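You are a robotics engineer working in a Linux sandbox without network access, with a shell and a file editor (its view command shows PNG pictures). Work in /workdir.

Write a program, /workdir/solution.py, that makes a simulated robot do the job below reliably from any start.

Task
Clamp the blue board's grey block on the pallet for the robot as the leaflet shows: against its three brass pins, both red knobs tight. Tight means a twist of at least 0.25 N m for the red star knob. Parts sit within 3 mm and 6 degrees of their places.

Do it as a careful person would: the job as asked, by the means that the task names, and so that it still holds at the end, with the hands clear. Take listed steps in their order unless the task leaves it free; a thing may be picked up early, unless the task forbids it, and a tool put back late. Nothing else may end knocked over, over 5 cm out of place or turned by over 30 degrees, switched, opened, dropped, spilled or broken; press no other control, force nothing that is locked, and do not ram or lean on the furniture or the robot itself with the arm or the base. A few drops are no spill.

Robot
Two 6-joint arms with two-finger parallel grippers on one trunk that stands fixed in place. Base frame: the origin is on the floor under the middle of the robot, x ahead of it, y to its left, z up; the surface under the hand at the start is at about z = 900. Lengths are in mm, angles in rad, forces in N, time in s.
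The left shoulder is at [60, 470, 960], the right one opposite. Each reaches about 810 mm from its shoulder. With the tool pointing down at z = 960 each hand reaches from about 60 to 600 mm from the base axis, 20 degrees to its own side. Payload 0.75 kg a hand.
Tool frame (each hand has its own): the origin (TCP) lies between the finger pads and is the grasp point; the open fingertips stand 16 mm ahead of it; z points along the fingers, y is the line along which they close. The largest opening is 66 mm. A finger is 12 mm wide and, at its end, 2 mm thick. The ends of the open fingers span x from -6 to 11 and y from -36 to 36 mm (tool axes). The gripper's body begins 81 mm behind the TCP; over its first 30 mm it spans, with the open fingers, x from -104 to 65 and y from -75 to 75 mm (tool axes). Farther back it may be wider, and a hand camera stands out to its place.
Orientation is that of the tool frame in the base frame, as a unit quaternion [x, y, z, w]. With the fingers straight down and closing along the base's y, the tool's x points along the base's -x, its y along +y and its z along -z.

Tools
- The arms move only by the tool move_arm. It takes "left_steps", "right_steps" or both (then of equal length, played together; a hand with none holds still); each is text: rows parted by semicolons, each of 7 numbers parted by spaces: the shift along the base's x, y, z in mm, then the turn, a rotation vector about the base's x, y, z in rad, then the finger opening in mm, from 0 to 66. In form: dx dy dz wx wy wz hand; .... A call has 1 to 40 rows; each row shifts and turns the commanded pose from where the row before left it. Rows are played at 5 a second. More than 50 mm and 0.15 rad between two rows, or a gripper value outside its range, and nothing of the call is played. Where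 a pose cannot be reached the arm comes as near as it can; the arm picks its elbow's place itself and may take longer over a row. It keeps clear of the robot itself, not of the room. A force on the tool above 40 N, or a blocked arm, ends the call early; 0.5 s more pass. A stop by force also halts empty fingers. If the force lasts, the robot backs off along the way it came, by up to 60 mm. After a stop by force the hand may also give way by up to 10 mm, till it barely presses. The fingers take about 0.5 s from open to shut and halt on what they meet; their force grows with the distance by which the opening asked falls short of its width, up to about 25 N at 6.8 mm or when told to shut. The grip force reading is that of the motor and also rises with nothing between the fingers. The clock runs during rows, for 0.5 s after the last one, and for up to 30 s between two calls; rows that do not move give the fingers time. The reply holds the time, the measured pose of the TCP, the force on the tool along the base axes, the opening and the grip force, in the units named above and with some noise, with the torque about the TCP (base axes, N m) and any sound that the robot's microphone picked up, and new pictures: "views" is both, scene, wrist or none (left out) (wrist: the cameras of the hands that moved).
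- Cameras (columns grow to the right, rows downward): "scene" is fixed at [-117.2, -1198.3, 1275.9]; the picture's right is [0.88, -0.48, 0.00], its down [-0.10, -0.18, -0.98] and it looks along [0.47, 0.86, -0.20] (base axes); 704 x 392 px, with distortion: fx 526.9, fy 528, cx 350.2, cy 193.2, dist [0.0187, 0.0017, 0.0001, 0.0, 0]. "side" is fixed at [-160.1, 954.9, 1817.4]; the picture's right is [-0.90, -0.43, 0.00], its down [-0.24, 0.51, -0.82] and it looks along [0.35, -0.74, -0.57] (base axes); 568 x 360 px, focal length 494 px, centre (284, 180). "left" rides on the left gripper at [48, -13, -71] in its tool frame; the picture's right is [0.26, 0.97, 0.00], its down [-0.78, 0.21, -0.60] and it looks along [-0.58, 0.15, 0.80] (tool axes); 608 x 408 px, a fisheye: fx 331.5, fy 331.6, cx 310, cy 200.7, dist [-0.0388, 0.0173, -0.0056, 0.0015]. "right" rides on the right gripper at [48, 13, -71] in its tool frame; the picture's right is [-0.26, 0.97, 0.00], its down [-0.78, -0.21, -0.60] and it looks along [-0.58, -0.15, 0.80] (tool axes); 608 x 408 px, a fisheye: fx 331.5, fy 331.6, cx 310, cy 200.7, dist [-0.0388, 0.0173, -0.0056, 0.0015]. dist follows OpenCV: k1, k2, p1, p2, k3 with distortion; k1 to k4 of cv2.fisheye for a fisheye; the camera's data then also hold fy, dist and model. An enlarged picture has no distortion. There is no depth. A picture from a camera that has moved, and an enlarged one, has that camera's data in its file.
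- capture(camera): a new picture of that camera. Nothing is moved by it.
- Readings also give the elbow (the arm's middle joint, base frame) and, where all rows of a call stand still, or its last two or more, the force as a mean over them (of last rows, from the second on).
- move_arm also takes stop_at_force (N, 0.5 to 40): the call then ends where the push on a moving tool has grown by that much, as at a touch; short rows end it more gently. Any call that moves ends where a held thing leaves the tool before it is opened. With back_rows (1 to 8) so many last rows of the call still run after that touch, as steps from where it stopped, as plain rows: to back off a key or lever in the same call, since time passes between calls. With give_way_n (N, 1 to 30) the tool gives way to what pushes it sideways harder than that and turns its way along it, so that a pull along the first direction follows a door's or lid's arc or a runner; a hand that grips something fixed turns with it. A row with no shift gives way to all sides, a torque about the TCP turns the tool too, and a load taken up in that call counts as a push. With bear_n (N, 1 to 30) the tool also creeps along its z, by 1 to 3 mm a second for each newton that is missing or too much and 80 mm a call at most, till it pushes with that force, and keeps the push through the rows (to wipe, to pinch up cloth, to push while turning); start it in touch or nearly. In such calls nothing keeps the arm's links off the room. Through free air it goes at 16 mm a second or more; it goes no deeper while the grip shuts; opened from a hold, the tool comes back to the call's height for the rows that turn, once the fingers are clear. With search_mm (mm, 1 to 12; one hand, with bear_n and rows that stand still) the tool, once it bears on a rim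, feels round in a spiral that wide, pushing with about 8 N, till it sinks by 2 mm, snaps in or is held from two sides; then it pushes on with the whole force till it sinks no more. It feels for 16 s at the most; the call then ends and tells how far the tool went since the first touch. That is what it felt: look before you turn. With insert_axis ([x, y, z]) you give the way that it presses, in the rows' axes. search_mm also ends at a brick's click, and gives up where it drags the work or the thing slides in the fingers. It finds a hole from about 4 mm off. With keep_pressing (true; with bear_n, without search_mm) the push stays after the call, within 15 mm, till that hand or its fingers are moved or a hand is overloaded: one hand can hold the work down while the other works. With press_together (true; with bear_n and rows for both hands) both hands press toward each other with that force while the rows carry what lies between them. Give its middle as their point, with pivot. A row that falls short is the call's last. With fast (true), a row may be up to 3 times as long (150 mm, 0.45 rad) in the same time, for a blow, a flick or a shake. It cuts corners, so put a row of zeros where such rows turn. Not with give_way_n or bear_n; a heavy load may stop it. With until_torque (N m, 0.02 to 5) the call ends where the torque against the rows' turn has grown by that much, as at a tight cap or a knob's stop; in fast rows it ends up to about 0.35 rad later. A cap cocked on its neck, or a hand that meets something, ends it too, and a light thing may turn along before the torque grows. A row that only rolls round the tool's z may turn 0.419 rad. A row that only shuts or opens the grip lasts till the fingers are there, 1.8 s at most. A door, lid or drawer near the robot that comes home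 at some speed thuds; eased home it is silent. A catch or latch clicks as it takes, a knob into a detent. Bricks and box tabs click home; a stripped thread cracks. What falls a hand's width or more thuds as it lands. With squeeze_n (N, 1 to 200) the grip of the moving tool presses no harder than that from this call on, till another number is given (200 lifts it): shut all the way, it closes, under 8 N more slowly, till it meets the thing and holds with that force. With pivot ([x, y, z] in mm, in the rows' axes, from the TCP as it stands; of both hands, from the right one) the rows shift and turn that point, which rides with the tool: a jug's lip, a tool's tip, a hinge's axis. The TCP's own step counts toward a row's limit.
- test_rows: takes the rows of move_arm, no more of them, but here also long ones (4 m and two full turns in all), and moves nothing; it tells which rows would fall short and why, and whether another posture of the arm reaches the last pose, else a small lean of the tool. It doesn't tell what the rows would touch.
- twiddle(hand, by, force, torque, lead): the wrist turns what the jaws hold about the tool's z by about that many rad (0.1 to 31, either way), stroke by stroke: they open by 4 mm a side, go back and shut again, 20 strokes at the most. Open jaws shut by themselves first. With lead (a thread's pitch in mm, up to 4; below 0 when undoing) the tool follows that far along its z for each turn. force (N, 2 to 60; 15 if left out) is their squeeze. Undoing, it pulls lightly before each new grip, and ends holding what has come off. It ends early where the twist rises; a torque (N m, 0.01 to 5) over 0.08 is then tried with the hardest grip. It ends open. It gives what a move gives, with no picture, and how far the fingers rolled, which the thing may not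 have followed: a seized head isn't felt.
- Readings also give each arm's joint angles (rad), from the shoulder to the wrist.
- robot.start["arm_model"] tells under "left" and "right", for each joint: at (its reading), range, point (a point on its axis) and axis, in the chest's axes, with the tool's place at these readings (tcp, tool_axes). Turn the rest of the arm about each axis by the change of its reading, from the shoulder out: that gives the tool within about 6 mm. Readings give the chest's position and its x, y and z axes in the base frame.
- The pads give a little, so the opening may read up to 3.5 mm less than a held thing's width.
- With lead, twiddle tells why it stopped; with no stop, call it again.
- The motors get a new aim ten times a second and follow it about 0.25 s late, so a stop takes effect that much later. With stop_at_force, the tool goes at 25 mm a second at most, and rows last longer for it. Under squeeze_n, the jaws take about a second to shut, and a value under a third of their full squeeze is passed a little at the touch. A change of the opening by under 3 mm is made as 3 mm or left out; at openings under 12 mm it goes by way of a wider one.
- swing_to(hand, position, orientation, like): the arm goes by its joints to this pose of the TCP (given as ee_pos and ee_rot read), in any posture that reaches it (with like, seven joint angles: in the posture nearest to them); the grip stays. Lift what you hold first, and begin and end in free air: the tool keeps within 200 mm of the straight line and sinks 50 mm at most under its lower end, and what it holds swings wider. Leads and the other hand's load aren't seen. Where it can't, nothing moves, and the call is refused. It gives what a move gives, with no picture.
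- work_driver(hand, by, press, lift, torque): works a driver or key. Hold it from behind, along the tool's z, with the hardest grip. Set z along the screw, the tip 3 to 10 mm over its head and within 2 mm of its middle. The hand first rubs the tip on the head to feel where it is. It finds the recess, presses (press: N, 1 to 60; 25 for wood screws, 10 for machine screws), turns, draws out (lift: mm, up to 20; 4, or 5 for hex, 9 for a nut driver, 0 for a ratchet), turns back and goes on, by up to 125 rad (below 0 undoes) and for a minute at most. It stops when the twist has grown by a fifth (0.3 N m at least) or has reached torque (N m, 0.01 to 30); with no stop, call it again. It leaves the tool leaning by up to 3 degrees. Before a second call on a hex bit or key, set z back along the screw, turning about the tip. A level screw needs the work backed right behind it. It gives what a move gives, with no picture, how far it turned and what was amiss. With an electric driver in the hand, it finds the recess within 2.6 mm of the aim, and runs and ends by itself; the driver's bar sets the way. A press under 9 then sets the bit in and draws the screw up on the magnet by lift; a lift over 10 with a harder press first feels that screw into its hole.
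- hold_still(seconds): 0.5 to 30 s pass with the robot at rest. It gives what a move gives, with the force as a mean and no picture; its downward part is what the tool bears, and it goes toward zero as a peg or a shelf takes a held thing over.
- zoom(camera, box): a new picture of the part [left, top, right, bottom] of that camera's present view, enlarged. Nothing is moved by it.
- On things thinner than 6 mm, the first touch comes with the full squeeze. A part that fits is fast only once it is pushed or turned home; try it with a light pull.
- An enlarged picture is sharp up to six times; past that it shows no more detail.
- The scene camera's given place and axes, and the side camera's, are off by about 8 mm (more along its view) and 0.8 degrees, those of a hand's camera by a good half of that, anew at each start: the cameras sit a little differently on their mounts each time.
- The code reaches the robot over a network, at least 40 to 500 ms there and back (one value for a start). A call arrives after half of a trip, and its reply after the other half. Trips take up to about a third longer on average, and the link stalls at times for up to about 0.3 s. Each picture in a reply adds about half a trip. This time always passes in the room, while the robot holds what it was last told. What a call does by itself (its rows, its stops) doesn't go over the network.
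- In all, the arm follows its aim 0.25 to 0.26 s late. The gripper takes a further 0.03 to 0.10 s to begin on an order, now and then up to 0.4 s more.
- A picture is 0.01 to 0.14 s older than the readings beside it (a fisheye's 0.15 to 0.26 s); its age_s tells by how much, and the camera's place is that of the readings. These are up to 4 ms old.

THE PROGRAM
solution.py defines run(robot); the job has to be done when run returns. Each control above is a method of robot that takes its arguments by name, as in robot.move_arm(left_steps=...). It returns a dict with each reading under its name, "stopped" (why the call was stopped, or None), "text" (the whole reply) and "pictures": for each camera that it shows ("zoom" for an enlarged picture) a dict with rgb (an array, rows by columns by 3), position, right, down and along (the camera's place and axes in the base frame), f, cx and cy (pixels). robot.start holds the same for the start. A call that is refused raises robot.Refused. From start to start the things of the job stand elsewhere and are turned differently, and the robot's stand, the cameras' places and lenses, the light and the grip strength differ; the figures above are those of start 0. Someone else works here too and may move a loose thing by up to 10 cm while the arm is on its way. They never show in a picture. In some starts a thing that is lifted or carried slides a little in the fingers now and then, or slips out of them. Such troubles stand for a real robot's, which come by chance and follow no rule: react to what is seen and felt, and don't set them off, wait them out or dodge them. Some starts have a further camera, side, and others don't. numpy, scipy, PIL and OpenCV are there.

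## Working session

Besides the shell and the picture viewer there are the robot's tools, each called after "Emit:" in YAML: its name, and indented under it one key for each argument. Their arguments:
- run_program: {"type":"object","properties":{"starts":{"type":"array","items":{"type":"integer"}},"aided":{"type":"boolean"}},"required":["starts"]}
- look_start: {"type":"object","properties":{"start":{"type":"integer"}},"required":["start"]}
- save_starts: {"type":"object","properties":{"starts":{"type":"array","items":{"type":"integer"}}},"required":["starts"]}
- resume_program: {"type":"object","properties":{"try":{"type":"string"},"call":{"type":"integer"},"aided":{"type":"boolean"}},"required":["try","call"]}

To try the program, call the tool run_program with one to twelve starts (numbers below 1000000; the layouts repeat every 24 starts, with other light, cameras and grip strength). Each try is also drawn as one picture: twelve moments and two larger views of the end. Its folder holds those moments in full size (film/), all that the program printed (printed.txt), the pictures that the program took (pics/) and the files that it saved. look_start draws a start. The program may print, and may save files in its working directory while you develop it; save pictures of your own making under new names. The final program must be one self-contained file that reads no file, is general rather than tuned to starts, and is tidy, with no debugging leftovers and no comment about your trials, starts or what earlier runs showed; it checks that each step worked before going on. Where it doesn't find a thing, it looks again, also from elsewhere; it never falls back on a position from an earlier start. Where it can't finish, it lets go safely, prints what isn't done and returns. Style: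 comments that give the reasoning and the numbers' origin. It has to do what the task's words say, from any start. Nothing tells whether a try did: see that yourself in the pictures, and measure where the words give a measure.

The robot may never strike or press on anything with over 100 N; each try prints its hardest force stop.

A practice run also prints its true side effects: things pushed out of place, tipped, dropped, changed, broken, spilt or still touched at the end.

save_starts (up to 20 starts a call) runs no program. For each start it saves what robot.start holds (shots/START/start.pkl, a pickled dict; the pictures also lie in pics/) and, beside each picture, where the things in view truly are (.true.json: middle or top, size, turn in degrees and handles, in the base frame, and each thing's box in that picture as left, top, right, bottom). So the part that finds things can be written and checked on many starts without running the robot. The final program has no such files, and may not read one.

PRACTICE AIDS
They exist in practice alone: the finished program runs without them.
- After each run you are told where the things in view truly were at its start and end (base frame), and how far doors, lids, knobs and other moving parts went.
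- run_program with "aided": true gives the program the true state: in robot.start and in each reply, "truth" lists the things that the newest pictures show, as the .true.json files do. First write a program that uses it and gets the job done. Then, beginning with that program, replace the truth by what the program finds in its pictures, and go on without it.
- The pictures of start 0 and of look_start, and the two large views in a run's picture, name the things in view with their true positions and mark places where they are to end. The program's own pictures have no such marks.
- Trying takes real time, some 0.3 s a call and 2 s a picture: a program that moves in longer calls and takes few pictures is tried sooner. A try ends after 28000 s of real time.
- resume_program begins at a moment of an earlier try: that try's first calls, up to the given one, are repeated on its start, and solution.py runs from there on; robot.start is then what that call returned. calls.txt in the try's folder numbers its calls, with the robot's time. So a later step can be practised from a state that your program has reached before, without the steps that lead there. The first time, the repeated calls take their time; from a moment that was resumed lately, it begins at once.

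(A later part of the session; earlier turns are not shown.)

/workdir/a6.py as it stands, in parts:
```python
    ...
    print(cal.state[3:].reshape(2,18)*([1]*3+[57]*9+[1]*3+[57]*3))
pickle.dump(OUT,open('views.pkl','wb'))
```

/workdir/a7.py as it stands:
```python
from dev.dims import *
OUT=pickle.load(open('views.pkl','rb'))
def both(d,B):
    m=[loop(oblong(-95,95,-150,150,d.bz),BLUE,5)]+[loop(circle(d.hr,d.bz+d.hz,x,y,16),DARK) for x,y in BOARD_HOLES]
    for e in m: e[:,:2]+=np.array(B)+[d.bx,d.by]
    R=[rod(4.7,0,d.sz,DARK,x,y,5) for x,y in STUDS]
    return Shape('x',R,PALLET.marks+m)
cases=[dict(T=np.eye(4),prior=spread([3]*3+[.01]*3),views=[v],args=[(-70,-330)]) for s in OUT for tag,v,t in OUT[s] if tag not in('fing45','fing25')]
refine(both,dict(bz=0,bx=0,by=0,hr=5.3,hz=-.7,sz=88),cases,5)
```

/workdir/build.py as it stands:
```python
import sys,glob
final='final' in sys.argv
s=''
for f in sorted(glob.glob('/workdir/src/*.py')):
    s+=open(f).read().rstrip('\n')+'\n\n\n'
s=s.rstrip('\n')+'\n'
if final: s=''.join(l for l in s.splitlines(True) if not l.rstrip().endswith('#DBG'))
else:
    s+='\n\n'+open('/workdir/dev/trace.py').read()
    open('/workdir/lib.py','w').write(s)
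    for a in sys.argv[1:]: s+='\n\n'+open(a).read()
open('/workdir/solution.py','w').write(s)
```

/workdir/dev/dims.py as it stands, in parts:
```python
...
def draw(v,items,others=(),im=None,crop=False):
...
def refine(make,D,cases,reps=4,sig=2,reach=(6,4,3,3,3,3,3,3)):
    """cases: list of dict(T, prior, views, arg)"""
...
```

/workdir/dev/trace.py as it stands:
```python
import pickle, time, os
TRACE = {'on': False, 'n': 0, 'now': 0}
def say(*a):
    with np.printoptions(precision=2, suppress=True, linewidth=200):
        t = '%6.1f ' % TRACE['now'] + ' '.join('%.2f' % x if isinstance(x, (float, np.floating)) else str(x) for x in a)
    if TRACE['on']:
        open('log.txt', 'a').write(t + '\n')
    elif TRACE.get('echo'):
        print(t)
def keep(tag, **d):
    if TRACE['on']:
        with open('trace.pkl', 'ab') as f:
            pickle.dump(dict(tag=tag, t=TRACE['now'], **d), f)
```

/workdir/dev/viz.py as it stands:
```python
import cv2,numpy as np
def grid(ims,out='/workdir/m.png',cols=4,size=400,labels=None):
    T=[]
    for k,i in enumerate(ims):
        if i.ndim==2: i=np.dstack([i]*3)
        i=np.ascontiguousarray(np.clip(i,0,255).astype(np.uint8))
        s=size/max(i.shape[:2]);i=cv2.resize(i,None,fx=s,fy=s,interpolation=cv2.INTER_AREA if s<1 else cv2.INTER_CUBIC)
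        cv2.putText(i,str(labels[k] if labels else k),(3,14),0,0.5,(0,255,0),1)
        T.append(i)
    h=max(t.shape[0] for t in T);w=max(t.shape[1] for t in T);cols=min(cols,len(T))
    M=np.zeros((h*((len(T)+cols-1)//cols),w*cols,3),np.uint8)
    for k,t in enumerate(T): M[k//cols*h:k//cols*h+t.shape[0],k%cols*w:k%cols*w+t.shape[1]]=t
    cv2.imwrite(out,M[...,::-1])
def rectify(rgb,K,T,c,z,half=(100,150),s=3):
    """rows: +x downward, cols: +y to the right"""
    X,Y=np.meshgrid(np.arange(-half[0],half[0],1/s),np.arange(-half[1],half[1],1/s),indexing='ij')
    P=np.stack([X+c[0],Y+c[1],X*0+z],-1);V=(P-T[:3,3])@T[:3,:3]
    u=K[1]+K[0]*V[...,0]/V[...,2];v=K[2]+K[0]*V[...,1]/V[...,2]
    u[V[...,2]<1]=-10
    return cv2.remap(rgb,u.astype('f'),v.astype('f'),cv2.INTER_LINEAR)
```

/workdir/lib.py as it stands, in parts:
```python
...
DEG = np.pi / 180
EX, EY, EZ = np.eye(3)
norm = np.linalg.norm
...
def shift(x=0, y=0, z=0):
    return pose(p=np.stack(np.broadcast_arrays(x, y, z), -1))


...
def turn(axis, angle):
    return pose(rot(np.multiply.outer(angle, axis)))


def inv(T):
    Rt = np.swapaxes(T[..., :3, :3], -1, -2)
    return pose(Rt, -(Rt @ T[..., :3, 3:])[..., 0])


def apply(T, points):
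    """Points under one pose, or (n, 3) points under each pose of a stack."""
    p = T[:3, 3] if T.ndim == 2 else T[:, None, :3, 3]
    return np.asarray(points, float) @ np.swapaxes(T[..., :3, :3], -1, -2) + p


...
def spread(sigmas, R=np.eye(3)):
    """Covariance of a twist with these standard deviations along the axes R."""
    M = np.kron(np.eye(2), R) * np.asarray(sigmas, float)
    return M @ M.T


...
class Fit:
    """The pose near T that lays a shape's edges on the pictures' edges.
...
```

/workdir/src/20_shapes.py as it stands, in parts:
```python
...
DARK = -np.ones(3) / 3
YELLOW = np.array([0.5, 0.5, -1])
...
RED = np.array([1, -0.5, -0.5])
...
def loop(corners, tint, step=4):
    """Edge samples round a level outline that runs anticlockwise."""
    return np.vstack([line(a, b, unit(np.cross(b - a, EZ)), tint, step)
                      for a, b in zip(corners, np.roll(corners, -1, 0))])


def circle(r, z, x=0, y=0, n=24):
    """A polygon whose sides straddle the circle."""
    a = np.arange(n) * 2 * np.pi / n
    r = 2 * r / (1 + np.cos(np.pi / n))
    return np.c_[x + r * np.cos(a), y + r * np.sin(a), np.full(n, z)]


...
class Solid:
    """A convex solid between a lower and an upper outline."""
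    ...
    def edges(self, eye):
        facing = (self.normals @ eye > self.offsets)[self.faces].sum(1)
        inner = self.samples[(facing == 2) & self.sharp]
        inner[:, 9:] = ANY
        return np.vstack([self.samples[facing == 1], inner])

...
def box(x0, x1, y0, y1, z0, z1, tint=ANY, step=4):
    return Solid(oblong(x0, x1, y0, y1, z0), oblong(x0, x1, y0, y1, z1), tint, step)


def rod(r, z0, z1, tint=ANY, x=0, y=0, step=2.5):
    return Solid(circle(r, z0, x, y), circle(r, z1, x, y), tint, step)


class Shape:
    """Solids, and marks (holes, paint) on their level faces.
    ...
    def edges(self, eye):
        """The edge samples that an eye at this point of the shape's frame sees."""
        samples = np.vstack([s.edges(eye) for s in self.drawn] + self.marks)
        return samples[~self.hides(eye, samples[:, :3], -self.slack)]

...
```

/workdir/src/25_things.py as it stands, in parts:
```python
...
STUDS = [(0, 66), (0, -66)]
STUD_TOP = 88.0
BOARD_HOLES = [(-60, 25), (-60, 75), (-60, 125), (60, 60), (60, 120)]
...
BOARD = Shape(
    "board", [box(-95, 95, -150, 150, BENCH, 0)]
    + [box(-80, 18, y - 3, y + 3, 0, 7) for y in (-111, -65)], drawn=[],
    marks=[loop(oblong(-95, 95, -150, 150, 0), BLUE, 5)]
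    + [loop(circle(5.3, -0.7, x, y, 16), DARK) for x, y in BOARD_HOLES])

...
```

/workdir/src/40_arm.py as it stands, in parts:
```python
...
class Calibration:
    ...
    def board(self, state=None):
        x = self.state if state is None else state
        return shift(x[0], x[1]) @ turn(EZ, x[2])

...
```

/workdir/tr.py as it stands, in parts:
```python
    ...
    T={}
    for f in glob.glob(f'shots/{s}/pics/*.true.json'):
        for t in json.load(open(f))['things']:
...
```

```bash
cd /workdir; sed -i 's/^BENCH = -20.0.*/BENCH, BOARD_TOP = -24.0, -4.0  # the pallet is 24 thick, the board 20/; s/^STUD_TOP = 88.0/STUD_TOP = 85.0/; s/box(-95, 95, -150, 150, BENCH, 0)/box(-95, 95, -150, 150, -20, 0)/; s/circle(5.3, -0.7/circle(5.5, -0.55/' src/25_things.py; sed -i 's/return shift(x\[0\], x\[1\]) @ turn/return shift(x[0], x[1], BOARD_TOP) @ turn/' src/40_arm.py; python3 build.py; python3 a6.py; sed -i 's/bz=0,/bz=-4,/;s/sz=88/sz=85/' a7.py; python3 a7.py
cat > a8.py <<'E'
from dev.dims import *
import json,glob
OUT=pickle.load(open('views.pkl','rb'))
PP={6:(460,320,924),7:(510,270,924),4:(460,220,924),3:(460,120,924)}
def pin(d,_=None): return Shape('pin',[rod(d.sr,d.z0,-12,YELLOW),rod(d.r,-12,d.z1,YELLOW),Solid(circle(d.r,d.z1),circle(d.r2,12),YELLOW)])
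def pillar(d,_=None): return Shape('p',[rod(d.r,-d.h,d.h),rod(d.sr,d.h,d.z1),rod(d.sr,-d.z1,-d.h),Solid(circle(d.sr,d.z1),circle(d.r2,43)),Solid(circle(d.r2,-43),circle(d.sr,-d.z1))])
def block(d,_=None): return Shape('b',[box(-d.x,d.x,-d.y,d.y,-32,32)])
def strap(d,_=None):
    o=lambda z:np.array([[d.x0,-d.w,z],[d.x1,-d.w,z],[d.x2,-d.n,z],[d.x2,d.n,z],[d.x1,d.w,z],[d.x0,d.w,z]])
    return Shape('s',[Solid(o(-6),o(6),DARK,3)],[loop(circle(d.r,6,0,0,16),DARK),loop(circle(d.r2,6,d.hx,0,16),DARK)])
def knob(d,_=None):
    a=(np.arange(7)[:,None]*360/7+[-d.a,0,d.a,180/7-d.b,180/7+d.b]).ravel()*DEG;r=np.tile([d.R,d.R1,d.R,d.r,d.r],7)
    o=lambda z:np.c_[r*np.cos(a),r*np.sin(a),0*a+z]
    return Shape('k',[rod(20,d.z0,8)],drawn=[Solid(o(d.z0),o(8),RED,3)],slack=3.8)
O=lambda D:type('o',(),D);ims=[]
for name,mk,D,off in(('pin',pin,dict(sr=4.75,z0=-26,r=8,z1=10,r2=7),shift(z=7)),('pillar',pillar,dict(r=11,h=32,sr=4.75,z1=42,r2=4),np.eye(4)),('block',block,dict(x=36,y=17),np.eye(4)),
   ('strap',strap,dict(x0=-48,x1=26,x2=44,w=13,n=7.5,r=6.3,r2=6.3,hx=-36),turn(EZ,np.pi)@shift(2)),('knob',knob,dict(a=13,b=4,R=20,R1=20,r=17,z0=-8),shift(z=7))):
    cases=[];sh=mk(O(D))
    for s in OUT:
        TT={tuple(t['centre']):t for f in glob.glob(f'shots/{s}/pics/*.true.json') for t in json.load(open(f))['things'] if name in t['name']}
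        for c,t in TT.items():
            T=shift(*(np.array(c)-PP[s]))@turn(EZ,t['yaw']*DEG)@turn(EX,t['tilt']*DEG)@off
            if t['tilt'] not in(0,90): continue
            for tag,v,_ in OUT[s]:
                if norm(v.T[:3,3]-T[:3,3])>260 or len(v.edges(sh,T))<.9*len(sh.edges(apply(inv(T),v.T[:3,3]))): continue
                pr=spread([1.5,1.5,.5,.004,.004,.1])
                f=max((Fit(sh,T@turn(EZ,y*DEG),pr,[v]) for y in(range(0,51,10) if name=='knob' else [0])),key=lambda f:f.merit)
                if f.support>.3: cases.append(dict(T=f.T,prior=pr,views=[v],s=s))
    print(name,len(cases));D=refine(mk,D,cases,6,reach=(8,6,5,4,3,3));print(np.mean([c['T'][2,3] for c in cases]))
    for c in (cases[len(cases)//2],cases[-1]): ims.append(draw(c['views'][0],[(mk(O(D)),c['T'])],crop=True))
grid(ims[::2]+ims[1::2],cols=5,size=320)
E
python3 a8.py
```

```text
[[-458.38 -320.1  -923.82    0.13    0.27   -0.02   -0.17   -0.24    0.02    0.57    0.64    0.33   -0.13   -3.48   -5.17   -0.32    0.23   -0.49]
 [-466.93 -318.61 -921.39   -0.37   -0.07    0.03    0.25   -0.18    0.46   -0.83   -2.25    1.71   -0.75    2.16    1.55   -0.14    0.2     0.07]]
[[-506.55 -270.97 -923.14    0.28    0.22   -0.08   -0.69    0.05   -0.28    2.12    1.47   -0.91    0.65   -0.     -0.03    0.03    0.14    0.23]
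 [-505.38 -267.18 -923.53    0.      0.29   -0.03   -0.17   -0.03   -0.31   -0.3     2.35    0.3     2.96   -1.05    1.07    0.32   -0.18    0.13]]
[[-466.65 -219.74 -924.99   -0.07    0.04   -0.02   -0.21   -0.05   -0.06    0.79   -1.94   -0.11   -2.4     1.87    4.45    0.      0.02   -0.42]
 [-452.02 -220.71 -924.02    0.07    0.54   -0.02   -0.23   -0.28   -0.35    0.92    2.87    1.44   -1.1     2.16   -1.62    0.1     0.09   -0.53]]
[[-460.   -120.   -924.      0.      0.      0.      0.      0.      0.      0.      0.      0.      0.      0.      0.      0.      0.      0.  ]
 [-462.97 -121.49 -923.18   -0.11    0.14   -0.07   -0.7     0.99   -0.54    1.27   -0.62   -2.02   -0.16   -5.82   -0.18   -0.39    0.03   -0.07]]
0.75 {'bz': -4.32, 'bx': 0.0, 'by': 0.28, 'hr': 5.5, 'hz': -0.55, 'sz': 84.11}
pin 18
0.63 {'sr': 7.56, 'z0': -13.44, 'r': 7.24, 'z1': 11.62, 'r2': 6.95}
6.578479484606333
pillar 1
0.49 {'r': 10.86, 'h': 32.26, 'sr': 4.94, 'z1': 41.18, 'r2': 3.03}
-13.511617252126037
block 13
0.81 {'x': 35.87, 'y': 16.93}
27.29937881033512
strap 31
0.86 {'x0': -48.06, 'x1': 26.05, 'x2': 44.01, 'w': 12.88, 'n': 6.94, 'r': 6.57, 'r2': 6.56, 'hx': -36.15}
8.262510971947863
knob 9
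0.38 {'a': 13.34, 'b': 0.43, 'R': 20.11, 'R1': 20.51, 'r': 17.94, 'z0': -7.65}
18.058198734377697
```

View /workdir/m.png

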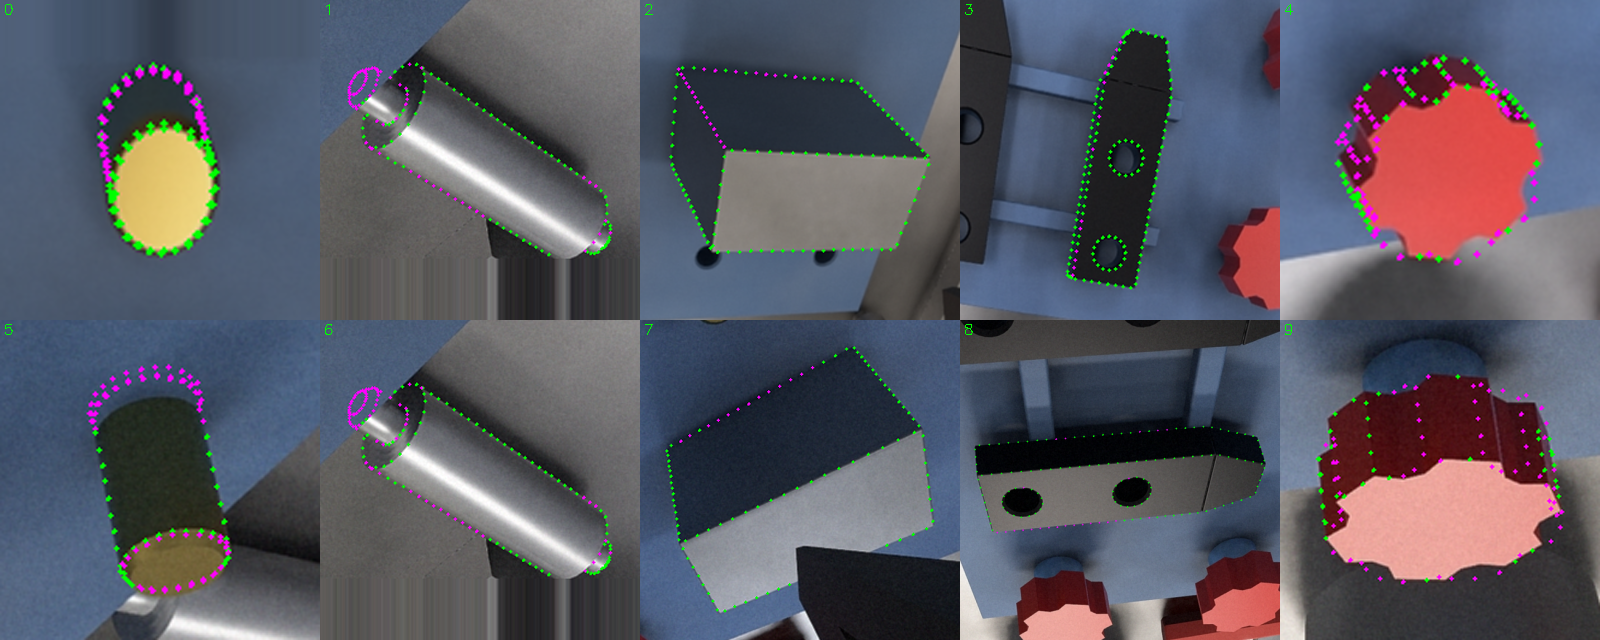

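```bash
cd /workdir; cat > a1.py <<'E'
from dev.dims import *
from viz import rectify
OUT=pickle.load(open('views.pkl','rb'));V=OUT[3];ims=[]
for i in(16,18):
    tag,v,t=V[i];c=np.array(t['centre'])-(460,120,924)
    im=rectify(v.rgb,(v.f,*v.centre),v.T,c,25.8,(25,25),10);ims.append(im)
    m=((im[...,0].astype(int)-im[...,1]>80)&(im[...,0]>150)).astype(np.uint8);C=max(cv2.findContours(m,0,1)[0],key=len)[:,0]/10.
    M=cv2.moments(m);C-=np.array([M['m10'],M['m01']])/M['m00']/10;a=np.degrees(np.arctan2(C[:,0],C[:,1]))%(360/7);r=norm(C,axis=1)
    print(np.array([np.median(r[(a>=k)&(a<k+2)]) for k in range(0,52,2)]).round(1))
ims+=[V[3][1].rgb[130:370,200:440],V[8][1].rgb[280:500,300:520]]
grid(ims,size=400)
E
python3 a1.py
```

```text
[18.2 18.9 18.9 18.8 18.2 18.8 18.9 18.8 18.2 18.4 19.  19.  18.5 18.3 18.9 18.9 18.8 18.2 18.8 18.9 18.7 18.3 18.5 19.  18.9 18.4]
[18.1 18.8 19.  18.6 18.1 18.6 18.9 18.9 18.  18.3 18.8 18.9 18.5 18.4 18.9 18.9 18.9 18.4 18.9 19.  18.7 18.1 18.6 19.  18.9 18.4]
```

View /workdir/m.png

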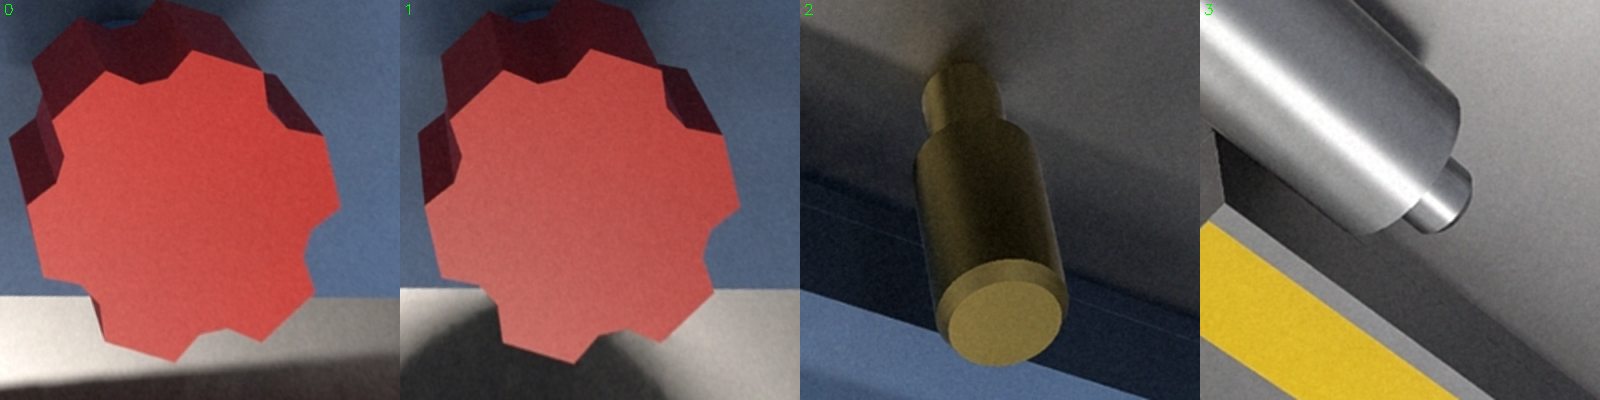

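```bash
cd /workdir; ls; cat build.py; wc -l src/*.py dev/*.py
```

```text
a1.py
a2.py
a3.py
a4.py
a5.py
a6.py
a7.py
a8.py
build.py
bviews.pkl
dev
lib.py
m.png
m2.png
mont.py
pics
pnp.pkl
runs
shots
solution.py
src
start0
tr.py
views.pkl
import sys,glob
final='final' in sys.argv
s=''
for f in sorted(glob.glob('/workdir/src/*.py')):
    s+=open(f).read().rstrip('\n')+'\n\n\n'
s=s.rstrip('\n')+'\n'
if final: s=''.join(l for l in s.splitlines(True) if not l.rstrip().endswith('#DBG'))
else:
    s+='\n\n'+open('/workdir/dev/trace.py').read()
    open('/workdir/lib.py','w').write(s)
    for a in sys.argv[1:]: s+='\n\n'+open(a).read()
open('/workdir/solution.py','w').write(s)
   76 src/10_geometry.py
  106 src/20_shapes.py
   41 src/25_things.py
  114 src/30_vision.py
  135 src/40_arm.py
   44 dev/dims.py
   12 dev/e1.py
   33 dev/e2.py
   67 dev/fit0.py
   74 dev/kin.py
   13 dev/trace.py
   20 dev/viz.py
  735 total
```

```bash
cd /workdir; cat src/00* src/10_geometry.py src/20_shapes.py src/25_things.py
```

```text
import cv2
import numpy as np
from scipy.spatial.transform import Rotation

# ---------------------------------------------------------------- geometry
# Lengths are in mm, angles in rad, poses are 4 x 4 matrices (or stacks of them).

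DEG = np.pi / 180
EX, EY, EZ = np.eye(3)
norm = np.linalg.norm


class Setback(Exception):
    """A step did not work; the caller looks again and retries."""


def unit(v):
    return v / (norm(v, axis=-1, keepdims=True) + 1e-12)


def pose(R=np.eye(3), p=(0, 0, 0)):
    R, p = np.asarray(R, float), np.asarray(p, float)
    T = np.zeros(np.broadcast_shapes(R.shape[:-2], p.shape[:-1]) + (4, 4))
    T[..., :3, :3], T[..., :3, 3], T[..., 3, 3] = R, p, 1
    return T


def shift(x=0, y=0, z=0):
    return pose(p=np.stack(np.broadcast_arrays(x, y, z), -1))


def rot(vector):
    return Rotation.from_rotvec(vector).as_matrix()


def rotvec(R):
    return Rotation.from_matrix(R).as_rotvec()


def turn(axis, angle):
    return pose(rot(np.multiply.outer(angle, axis)))


def inv(T):
    Rt = np.swapaxes(T[..., :3, :3], -1, -2)
    return pose(Rt, -(Rt @ T[..., :3, 3:])[..., 0])


def apply(T, points):
    """Points under one pose, or (n, 3) points under each pose of a stack."""
    p = T[:3, 3] if T.ndim == 2 else T[:, None, :3, 3]
    return np.asarray(points, float) @ np.swapaxes(T[..., :3, :3], -1, -2) + p


def nudge(T, twist):
    """T shifted by twist[:3] and turned about its own origin by twist[3:], in outer axes."""
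    return pose(rot(twist[..., 3:]) @ T[:3, :3], T[:3, 3] + twist[..., :3])


def gap(A, B):
    """The twist for which nudge(A, twist) is B."""
    return np.r_[B[:3, 3] - A[:3, 3], rotvec(B[:3, :3] @ A[:3, :3].T)]


def spread(sigmas, R=np.eye(3)):
    """Covariance of a twist with these standard deviations along the axes R."""
    M = np.kron(np.eye(2), R) * np.asarray(sigmas, float)
    return M @ M.T


def yaw_of(v):
    return np.arctan2(v[..., 1], v[..., 0])


def wrap(angle):
    return (angle + np.pi) % (2 * np.pi) - np.pi
# ---------------------------------------------------------------- shapes
# One description of each thing serves to find its edges in a picture, to tell
# what it hides and to keep the hand clear of it. An edge sample is a row of
# 12: place, tangent, outward direction and tint. The tint is the mix of R, G
# and B that is stronger inside the edge than outside; ANY takes any contrast.

ANY = np.zeros(3)
DARK = -np.ones(3) / 3
YELLOW = np.array([0.5, 0.5, -1])
BLUE = np.array([-1.0, 0, 1])
RED = np.array([1, -0.5, -0.5])


def line(a, b, outward, tint, step):
    a, b = np.asarray(a, float), np.asarray(b, float)
    n = max(1, int(norm(b - a) / step + 0.4))
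    along = (np.arange(n)[:, None] + 0.5) / n
    return np.hstack([a + along * (b - a), np.tile(np.r_[unit(b - a), outward, tint], (n, 1))])


def loop(corners, tint, step=4):
    """Edge samples round a level outline that runs anticlockwise."""
    return np.vstack([line(a, b, unit(np.cross(b - a, EZ)), tint, step)
                      for a, b in zip(corners, np.roll(corners, -1, 0))])


def circle(r, z, x=0, y=0, n=24):
    """A polygon whose sides straddle the circle."""
    a = np.arange(n) * 2 * np.pi / n
    r = 2 * r / (1 + np.cos(np.pi / n))
    return np.c_[x + r * np.cos(a), y + r * np.sin(a), np.full(n, z)]


def oblong(x0, x1, y0, y1, z):
    return np.array([[x0, y0, z], [x1, y0, z], [x1, y1, z], [x0, y1, z]], float)


class Solid:
    """A convex solid between a lower and an upper outline."""

    def __init__(self, low, high, tint=ANY, step=4):
        n = len(low)
        sides = unit(np.cross(np.roll(low, -1, 0) - low, high - low))
        self.corners = np.vstack([low, high])
        self.normals = np.vstack([sides, -EZ, EZ])
        self.offsets = np.r_[(sides * low).sum(1), -low[0, 2], high[0, 2]]
        samples, faces = [], []
        for i in range(n):
            j = (i + 1) % n
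            for a, b, pair in ((low[i], low[j], [i, n]), (high[i], high[j], [i, n + 1]),
                               (low[j], high[j], [i, j])):
                samples.append(line(a, b, self.normals[pair].sum(0), tint, step))
                faces += [pair] * len(samples[-1])
        self.samples, self.faces = np.vstack(samples), np.array(faces)
        # The seams between the facets of a round thing show only as its outline.
        self.sharp = self.normals[self.faces].prod(1).sum(1) < 0.9

    def edges(self, eye):
        facing = (self.normals @ eye > self.offsets)[self.faces].sum(1)
        inner = self.samples[(facing == 2) & self.sharp]
        inner[:, 9:] = ANY
        return np.vstack([self.samples[facing == 1], inner])

    def hides(self, eye, points, grow):
        room = self.offsets + grow - self.normals @ eye
        rate = (points - eye) @ self.normals.T
        t = room / np.where(np.abs(rate) < 1e-9, 1e-9, rate)
        enter = np.where(rate < 0, t, 0).max(1, initial=0)
        return enter < np.where(rate >= 0, t, 1).min(1, initial=1)

    def distance(self, points):
        """Distance from the surface, negative inside; too small rather than too large."""
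        return (points @ self.normals.T - self.offsets).max(-1)


def box(x0, x1, y0, y1, z0, z1, tint=ANY, step=4):
    return Solid(oblong(x0, x1, y0, y1, z0), oblong(x0, x1, y0, y1, z1), tint, step)


def rod(r, z0, z1, tint=ANY, x=0, y=0, step=2.5):
    return Solid(circle(r, z0, x, y), circle(r, z1, x, y), tint, step)


class Shape:
    """Solids, and marks (holes, paint) on their level faces.

    If other solids give the edges (drawn), slack tells how deep inside these may lie.
    """

    def __init__(self, name, solids, marks=(), drawn=None, slack=0.2):
        self.name, self.solids, self.marks, self.slack = name, solids, list(marks), slack
        self.drawn = solids if drawn is None else drawn
        self.corners = np.vstack([s.corners for s in solids])
        points = np.vstack([self.corners] + [s.samples[:, :3] for s in solids])
        self.points = points[np.unique(np.round(points / 6), axis=0, return_index=True)[1]]

    def edges(self, eye):
        """The edge samples that an eye at this point of the shape's frame sees."""
        samples = np.vstack([s.edges(eye) for s in self.drawn] + self.marks)
        return samples[~self.hides(eye, samples[:, :3], -self.slack)]

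    def hides(self, eye, points, grow):
        return np.any([s.hides(eye, points, grow) for s in self.solids], 0)

    def distance(self, points):
        return np.min([s.distance(points) for s in self.solids], 0)
# ---------------------------------------------------------------- the things
# The program works in the pallet's frame: origin in the middle of its top, x away
# from the robot, y to the left. Sizes are those of the kit, measured in close-ups.

BENCH, BOARD_TOP = -24.0, -4.0  # the pallet is 24 thick, the board 20
PIN_HOLES = [(0, 44.4), (25.4, 22), (25.4, -22)]
PILLAR_HOLES = [(0, 102), (0, -102)]
STUDS = [(0, 66), (0, -66)]
STUD_TOP = 85.0
BOARD_HOLES = [(-60, 25), (-60, 75), (-60, 125), (60, 60), (60, 120)]

STUD_RODS = [rod(4.7, 0, STUD_TOP, DARK, x, y, 5) for x, y in STUDS]
PALLET = Shape(
    "pallet", [box(-65, 65, -125, 125, BENCH, 0)] + STUD_RODS, drawn=STUD_RODS,
    marks=[loop(oblong(-62, -48, -125, 125, 0), YELLOW, 6),
           loop(oblong(-65, 65, -125, 125, 0), ANY, 12)]
    + [loop(circle(6.05, 0, x, y, 16), DARK) for x, y in PIN_HOLES + PILLAR_HOLES]
    + [loop(circle(4.75, 0, x, y, 16), DARK) for x in (-36, 36) for y in (-110, 110)])
BOARD = Shape(
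    "board", [box(-95, 95, -150, 150, -20, 0)]
    + [box(-80, 18, y - 3, y + 3, 0, 7) for y in (-111, -65)], drawn=[],
    marks=[loop(oblong(-95, 95, -150, 150, 0), BLUE, 5)]
    + [loop(circle(5.5, -0.55, x, y, 16), DARK) for x, y in BOARD_HOLES])


def hand_shape(opening, sight=False):
    """The gripper in the tool frame; for sight, only what its own camera sees."""
    def section(side, x0, x1, inner, outer, z):
        return oblong(x0, x1, *sorted(side * (opening / 2 + y) for y in (inner, outer)), z)

    solids = []
    for side in (1, -1):
        solids += [Solid(section(side, -21.9, 19.1, 5.5, 26.6, -40),
                         section(side, -2.25, 7.75, 0.05, 1.7, 16.1), DARK, 2.5),
                   Solid(section(side, -29, 28, 7, 28, -78), section(side, -29, 28, 5.5, 28, -40))]
    if not sight:
        # The fingers' rail, the camera, the housing opposite it, the motor and the wrist.
        solids += [box(*size, step=8) for size in (
            (-42, 30, -76, 76, -105, -78), (28, 66, -28, 28, -96, -68),
            (-118, -40, -24, 24, -138, -93), (-45, 32, -38, 38, -235, -100))]
    return Shape("hand", solids, drawn=solids[0:4:2])cat: 'src/00*': No such file or directory
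```

```bash
cd /workdir; cat src/30_vision.py src/40_arm.py
```

```text
# ---------------------------------------------------------------- fitting shapes to pictures

class View:
    """An enlarged (so undistorted) picture, its camera's pose and what blocks its sight."""

    def __init__(self, picture, T):
        self.rgb, self.T = picture["rgb"], T
        self.f, self.centre = picture["f"], np.array([picture["cx"], picture["cy"]])
        self.image = cv2.GaussianBlur(self.rgb.astype(np.float32), (0, 0), 0.9)
        self.size = np.array(self.rgb.shape[1::-1])
        self.hand = []

    def pixels(self, points):
        v = (points - self.T[:3, 3]) @ self.T[:3, :3]
        return self.centre + self.f * v[..., :2] / np.maximum(v[..., 2:], 1)

    def inside(self, pixels):
        return ((pixels > 3) & (pixels < self.size - 4)).all(-1)

    def on_level(self, pixels, z):
        """Where the rays through these pixels meet the level z."""
        rays = np.c_[(pixels - self.centre) / self.f, np.ones(len(pixels))] @ self.T[:3, :3].T
        return self.T[:3, 3] + rays * (z - self.T[2, 3]) / np.minimum(rays[:, 2:], -0.01)

    def clear(self, points, others=()):
        """Which points are in the picture, behind neither the hand nor the others."""
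        free = self.inside(self.pixels(points))
        for shape, T in [*self.hand, *others]:
            back = inv(T)
            free &= ~shape.hides(apply(back, self.T[:3, 3]), apply(back, points), 0.6)
        return free

    def edges(self, shape, T, others=()):
        samples = shape.edges(apply(inv(T), self.T[:3, 3]))
        points = apply(T, samples[:, :3])
        # Drawn 2 mm toward the camera, so that a thing isn't hidden by what it stands on.
        return samples[self.clear(points + 2 * unit(self.T[:3, 3] - points), others)]

    def project(self, samples, T):
        """Pixels and outward normals of edge samples, and how a twist of T moves them outward."""
        points = apply(T, samples[:, :3])
        rays = points - self.T[:3, 3]
        planes = np.cross(rays, samples[:, 3:6] @ T[:3, :3].T)
        planes *= np.where((planes * (samples[:, 6:9] @ T[:3, :3].T)).sum(1) < 0, -1, 1)[:, None]
        planes /= norm(planes @ self.T[:3, :2], axis=1, keepdims=True) + 1e-9
        rate = planes * self.f / (rays @ self.T[:3, 2])[:, None]
        return (self.pixels(points), planes @ self.T[:3, :2],
                np.hstack([rate, np.cross(points - T[:3, 3], rate)]))

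    def colours(self, pixels):
        p = pixels.astype(np.float32)
        return cv2.remap(self.image, p[..., 0], p[..., 1], cv2.INTER_LINEAR,
                         borderMode=cv2.BORDER_REPLICATE)

    def match(self, pixels, normals, tints, reach):
        """How far out along each normal the likeliest edge lies, and its weight (0 to 1)."""
        k = np.arange(-int(reach.max()) - 2, int(reach.max()) + 3)
        track = pixels[:, None] + normals[:, None] * k[:, None]
        aside = normals[:, None, ::-1] * [1.5, -1.5]
        left, right = self.colours(track + aside), self.colours(track - aside)
        profile = (left + right + self.colours(track)) / 3
        fall = profile[:, :-2] - profile[:, 2:]
        # Square roots, so that a step in the dark counts for more than the same in the bright.
        gain = np.sqrt(150 / (profile[:, 1:-1].mean(2) + 40))
        step = gain * np.where(tints.any(1)[:, None], (fall * tints[:, None]).sum(2),
                               norm(fall, axis=2) / 1.7)
        a, b, c, k = step[:, :-2], step[:, 1:-1], step[:, 2:], k[2:-2]
        # An edge that crosses the expected one at more than about 30 degrees is another's.
        aligned = norm((left - right)[:, 2:-2], axis=2) < 0.9 * norm(fall[:, 1:-1], axis=2)
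        peak = (b >= a) & (b > c) & aligned & (np.abs(k) <= reach[:, None])
        merit = peak * np.sqrt(np.clip(b, 0, 60)) * np.exp(-0.8 * (k / reach[:, None]) ** 2)
        best = np.arange(len(pixels)), merit.argmax(1)
        a, b, c = a[best], b[best], c[best]
        offset = k[best[1]] + np.clip(0.5 * (a - c) / np.minimum(a - 2 * b + c, -1e-6), -0.5, 0.5)
        # Steps of up to 3 grey levels are grain.
        return offset, np.clip((b - 3) / 6, 0, 1) * (merit[best] > 0)


class Fit:
    """The pose near T that lays a shape's edges on the pictures' edges.

    prior is the covariance of T. The results: T, its covariance cov, the number
    of edge samples in sight (seen) and the share of them that found an edge (support).
    """

    def __init__(self, shape, T, prior, views, others=(), reaches=(14, 9, 6, 4, 3)):
        start, stiffness = T, np.linalg.inv(prior)
        self.T, self.cov, self.seen, self.support = T, prior, 0, 0.0
        for reach in reaches:
            found = []
            for view in views:
                samples = view.edges(shape, self.T, others)
                if len(samples):
                    pixels, normals, J = view.project(samples, self.T)
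                    doubt = np.sqrt(((J @ prior) * J).sum(1))
                    found.append((J, *view.match(pixels, normals, samples[:, 9:],
                                                 np.minimum(3 + 3 * doubt, reach))))
            if not found:
                self.seen, self.support = 0, 0.0
                return
            J, offset, weight = (np.concatenate(column) for column in zip(*found))
            moved, step = gap(start, self.T), np.zeros(6)
            for _ in range(4):
                w = weight / (1 + ((offset - J @ step) / (0.4 * reach)) ** 2) ** 2
                self.cov = np.linalg.inv(J.T @ (J * w[:, None]) + stiffness)
                step = self.cov @ (J.T @ (w * offset) - stiffness @ moved)
            self.T = nudge(self.T, step)
            self.seen = len(J)
            self.support = np.mean(weight * (np.abs(offset - J @ step) < 1.2))

    @property
    def merit(self):
        """The support, marked down where little of the shape is in sight."""
        return self.support * self.seen / (self.seen + 25)
# ---------------------------------------------------------------- the arms

class Arm:
    """One arm: its kinematics, its moves and its camera."""

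    def __init__(self, robot, name, calibration):
        self.robot, self.name, self.calibration = robot, name, calibration
        self.side = 1 if name == "left" else -1
        start = robot.start
        model = start["arm_model"][name]
        shoulder, elbow, wrist = np.array(model["point"])[[1, 3, 5]]
        self.upper, self.fore = norm(elbow - shoulder), norm(wrist - elbow)
        self.hand_length = norm(np.array(model["tcp"]) - wrist)
        self.shoulder = shoulder + start["chest position"]
        # Angles here are those of the straight lines from joint to joint; the upper arm is cranked.
        crank = np.arctan2(60, 300)
        self.limits = np.array(model["range"])[[0, 1, 3, 4, 5, 6]] + [0.1, -0.1]
        self.limits[1:3] += [[crank], [-crank]]
        # A straight elbow or wrist is singular, and the forearm is kept from rolling over.
        self.limits[2, 0], self.limits[4, 0], self.limits[3] = 0.3, 0.3, (-1.9, 1.9)
        self.lens = start["pictures"][name]
        self.note(start)
        axes = np.array([self.lens[k] for k in ("right", "down", "along")]).T
        self.mount = inv(self.read) @ pose(rot(rotvec(axes)), self.lens["position"])
        self.opening = self.width
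        self.aim = self.read

    def note(self, reply):
        def value(key):
            return np.array(reply[f"{self.name}_{key}"], float)

        TRACE["now"] = reply["t"]  #DBG
        self.read = pose(Rotation.from_quat(value("ee_rot")).as_matrix(), value("ee_pos"))
        self.force, self.torque = value("force"), value("ft_torque")
        self.width = float(np.clip(value("gripper_width"), 0, 66))
        self.stopped = reply["stopped"]
        self.reply = reply  #DBG

    def forward(self, q):
        """The tool pose as it is read, for joint angles (or a stack of them)."""
        q = np.moveaxis(q, -1, 0)
        return (shift(*self.shoulder) @ turn(EZ, q[0]) @ turn(EY, q[1]) @ shift(z=self.upper)
                @ turn(EY, q[2]) @ shift(z=self.fore) @ turn(EZ, q[3]) @ turn(EY, q[4])
                @ turn(EZ, q[5]) @ shift(z=self.hand_length))

    def joints(self, T):
        """Elbow-up joint angles for read poses; out of reach, the elbow comes out straight."""
        wrist = T[..., :3, 3] - self.hand_length * T[..., :3, 2] - self.shoulder
        bend = np.arccos(np.clip(((wrist ** 2).sum(-1) - self.upper ** 2 - self.fore ** 2)
                                 / (2 * self.upper * self.fore), -1, 1))
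        lean = (np.arctan2(norm(wrist[..., :2], axis=-1), wrist[..., 2])
                - np.arctan2(self.fore * np.sin(bend), self.upper + self.fore * np.cos(bend)))
        W = turn(EY, -lean - bend) @ turn(EZ, -yaw_of(wrist)) @ T
        return np.stack([yaw_of(wrist), lean, bend, np.arctan2(W[..., 1, 2], W[..., 0, 2]),
                         np.arccos(np.clip(W[..., 2, 2], -1, 1)),
                         np.arctan2(W[..., 2, 1], -W[..., 2, 0])], -1)

    def slack(self, q):
        """How far the joints are from their limits."""
        return np.minimum(q - self.limits[:, 0], self.limits[:, 1] - q).min(-1)

    def tool_at(self, q, state=None):
        """Where the tool truly is, in the pallet's frame, when the joints read q."""
        base, offsets, _ = self.calibration.errors(self, state)
        return base @ self.forward(q + offsets)

    def solve(self, T):
        """The joint readings at which the tool truly is at T."""
        base, offsets, _ = self.calibration.errors(self)
        return self.joints(inv(base) @ T) - offsets

    @property
    def tool(self):
        return self.tool_at(self.joints(self.read))

    @property
    def foot(self):
        return apply(self.calibration.errors(self)[0], self.shoulder)

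    def camera(self, state=None):
        return self.tool_at(self.joints(self.read), state) @ self.calibration.errors(self, state)[2]


class Calibration:
    """A Kalman filter for where the board stands and for what the arms' readings get wrong.

    The state: the board's x, y and yaw; then for each arm its base (a twist), six
    joint offsets and the camera's seat on the hand (a twist).
    """

    def __init__(self):
        self.state = np.zeros(39)
        # The task gives some mm and up to 6 degrees for the hand, 5 mm and half a degree
        # for its camera. Where the robot stands is unknown but common to both arms.
        arm = [6, 6, 6, 0.005, 0.005, 0.005, 0.015, 0.015, 0.015, 0.05, 0.05, 0.03,
               3.5, 3.5, 3.5, 0.008, 0.008, 0.008]
        self.cov = np.diag(np.square([300, 300, 1] + arm + arm))
        for i, sigma in ((3, 300), (4, 300), (5, 15), (8, 0.3)):
            self.cov[np.ix_([i, i + 18], [i, i + 18])] += sigma ** 2
        self.state[[5, 23]] = BENCH - 900

    @staticmethod
    def span(arm):
        return np.arange(18) + (3 if arm.side > 0 else 21)

    def errors(self, arm, state=None):
        x = (self.state if state is None else state)[self.span(arm)]
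        return (nudge(shift(*arm.shoulder), x[:6]) @ shift(*-arm.shoulder), x[6:12],
                nudge(arm.mount, x[12:]))

    def board(self, state=None):
        x = self.state if state is None else state
        return shift(x[0], x[1], BOARD_TOP) @ turn(EZ, x[2])

    def loosen(self, arm, sigma):
        """Play and sag shift the joints a little with each change of posture or load."""
        joints = self.span(arm)[6:12]
        self.cov[joints, joints] += (sigma * np.array([1, 1, 1, 2, 2, 2])) ** 2

    def expect(self, relation):
        """For a pose that depends on the state: its value, Jacobian and covariance."""
        T = relation(self.state)
        J = np.array([gap(T, relation(self.state + d)) for d in 1e-4 * np.eye(39)]).T / 1e-4
        return T, J, J @ self.cov @ J.T

    def learn(self, relation, T, prior, posterior):
        """Take in that a fit found that pose to be T, narrowing its covariance as given."""
        expected, J, own = self.expect(relation)
        gain = self.cov @ J.T @ np.linalg.inv(prior)
        step = np.zeros(39)
        for _ in range(4):
            step = gain @ (gap(relation(self.state + step), T) + J @ step)
        self.state = self.state + step
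        self.cov = self.cov - gain @ (prior - posterior) @ gain.T
        self.cov = (self.cov + self.cov.T) / 2
```

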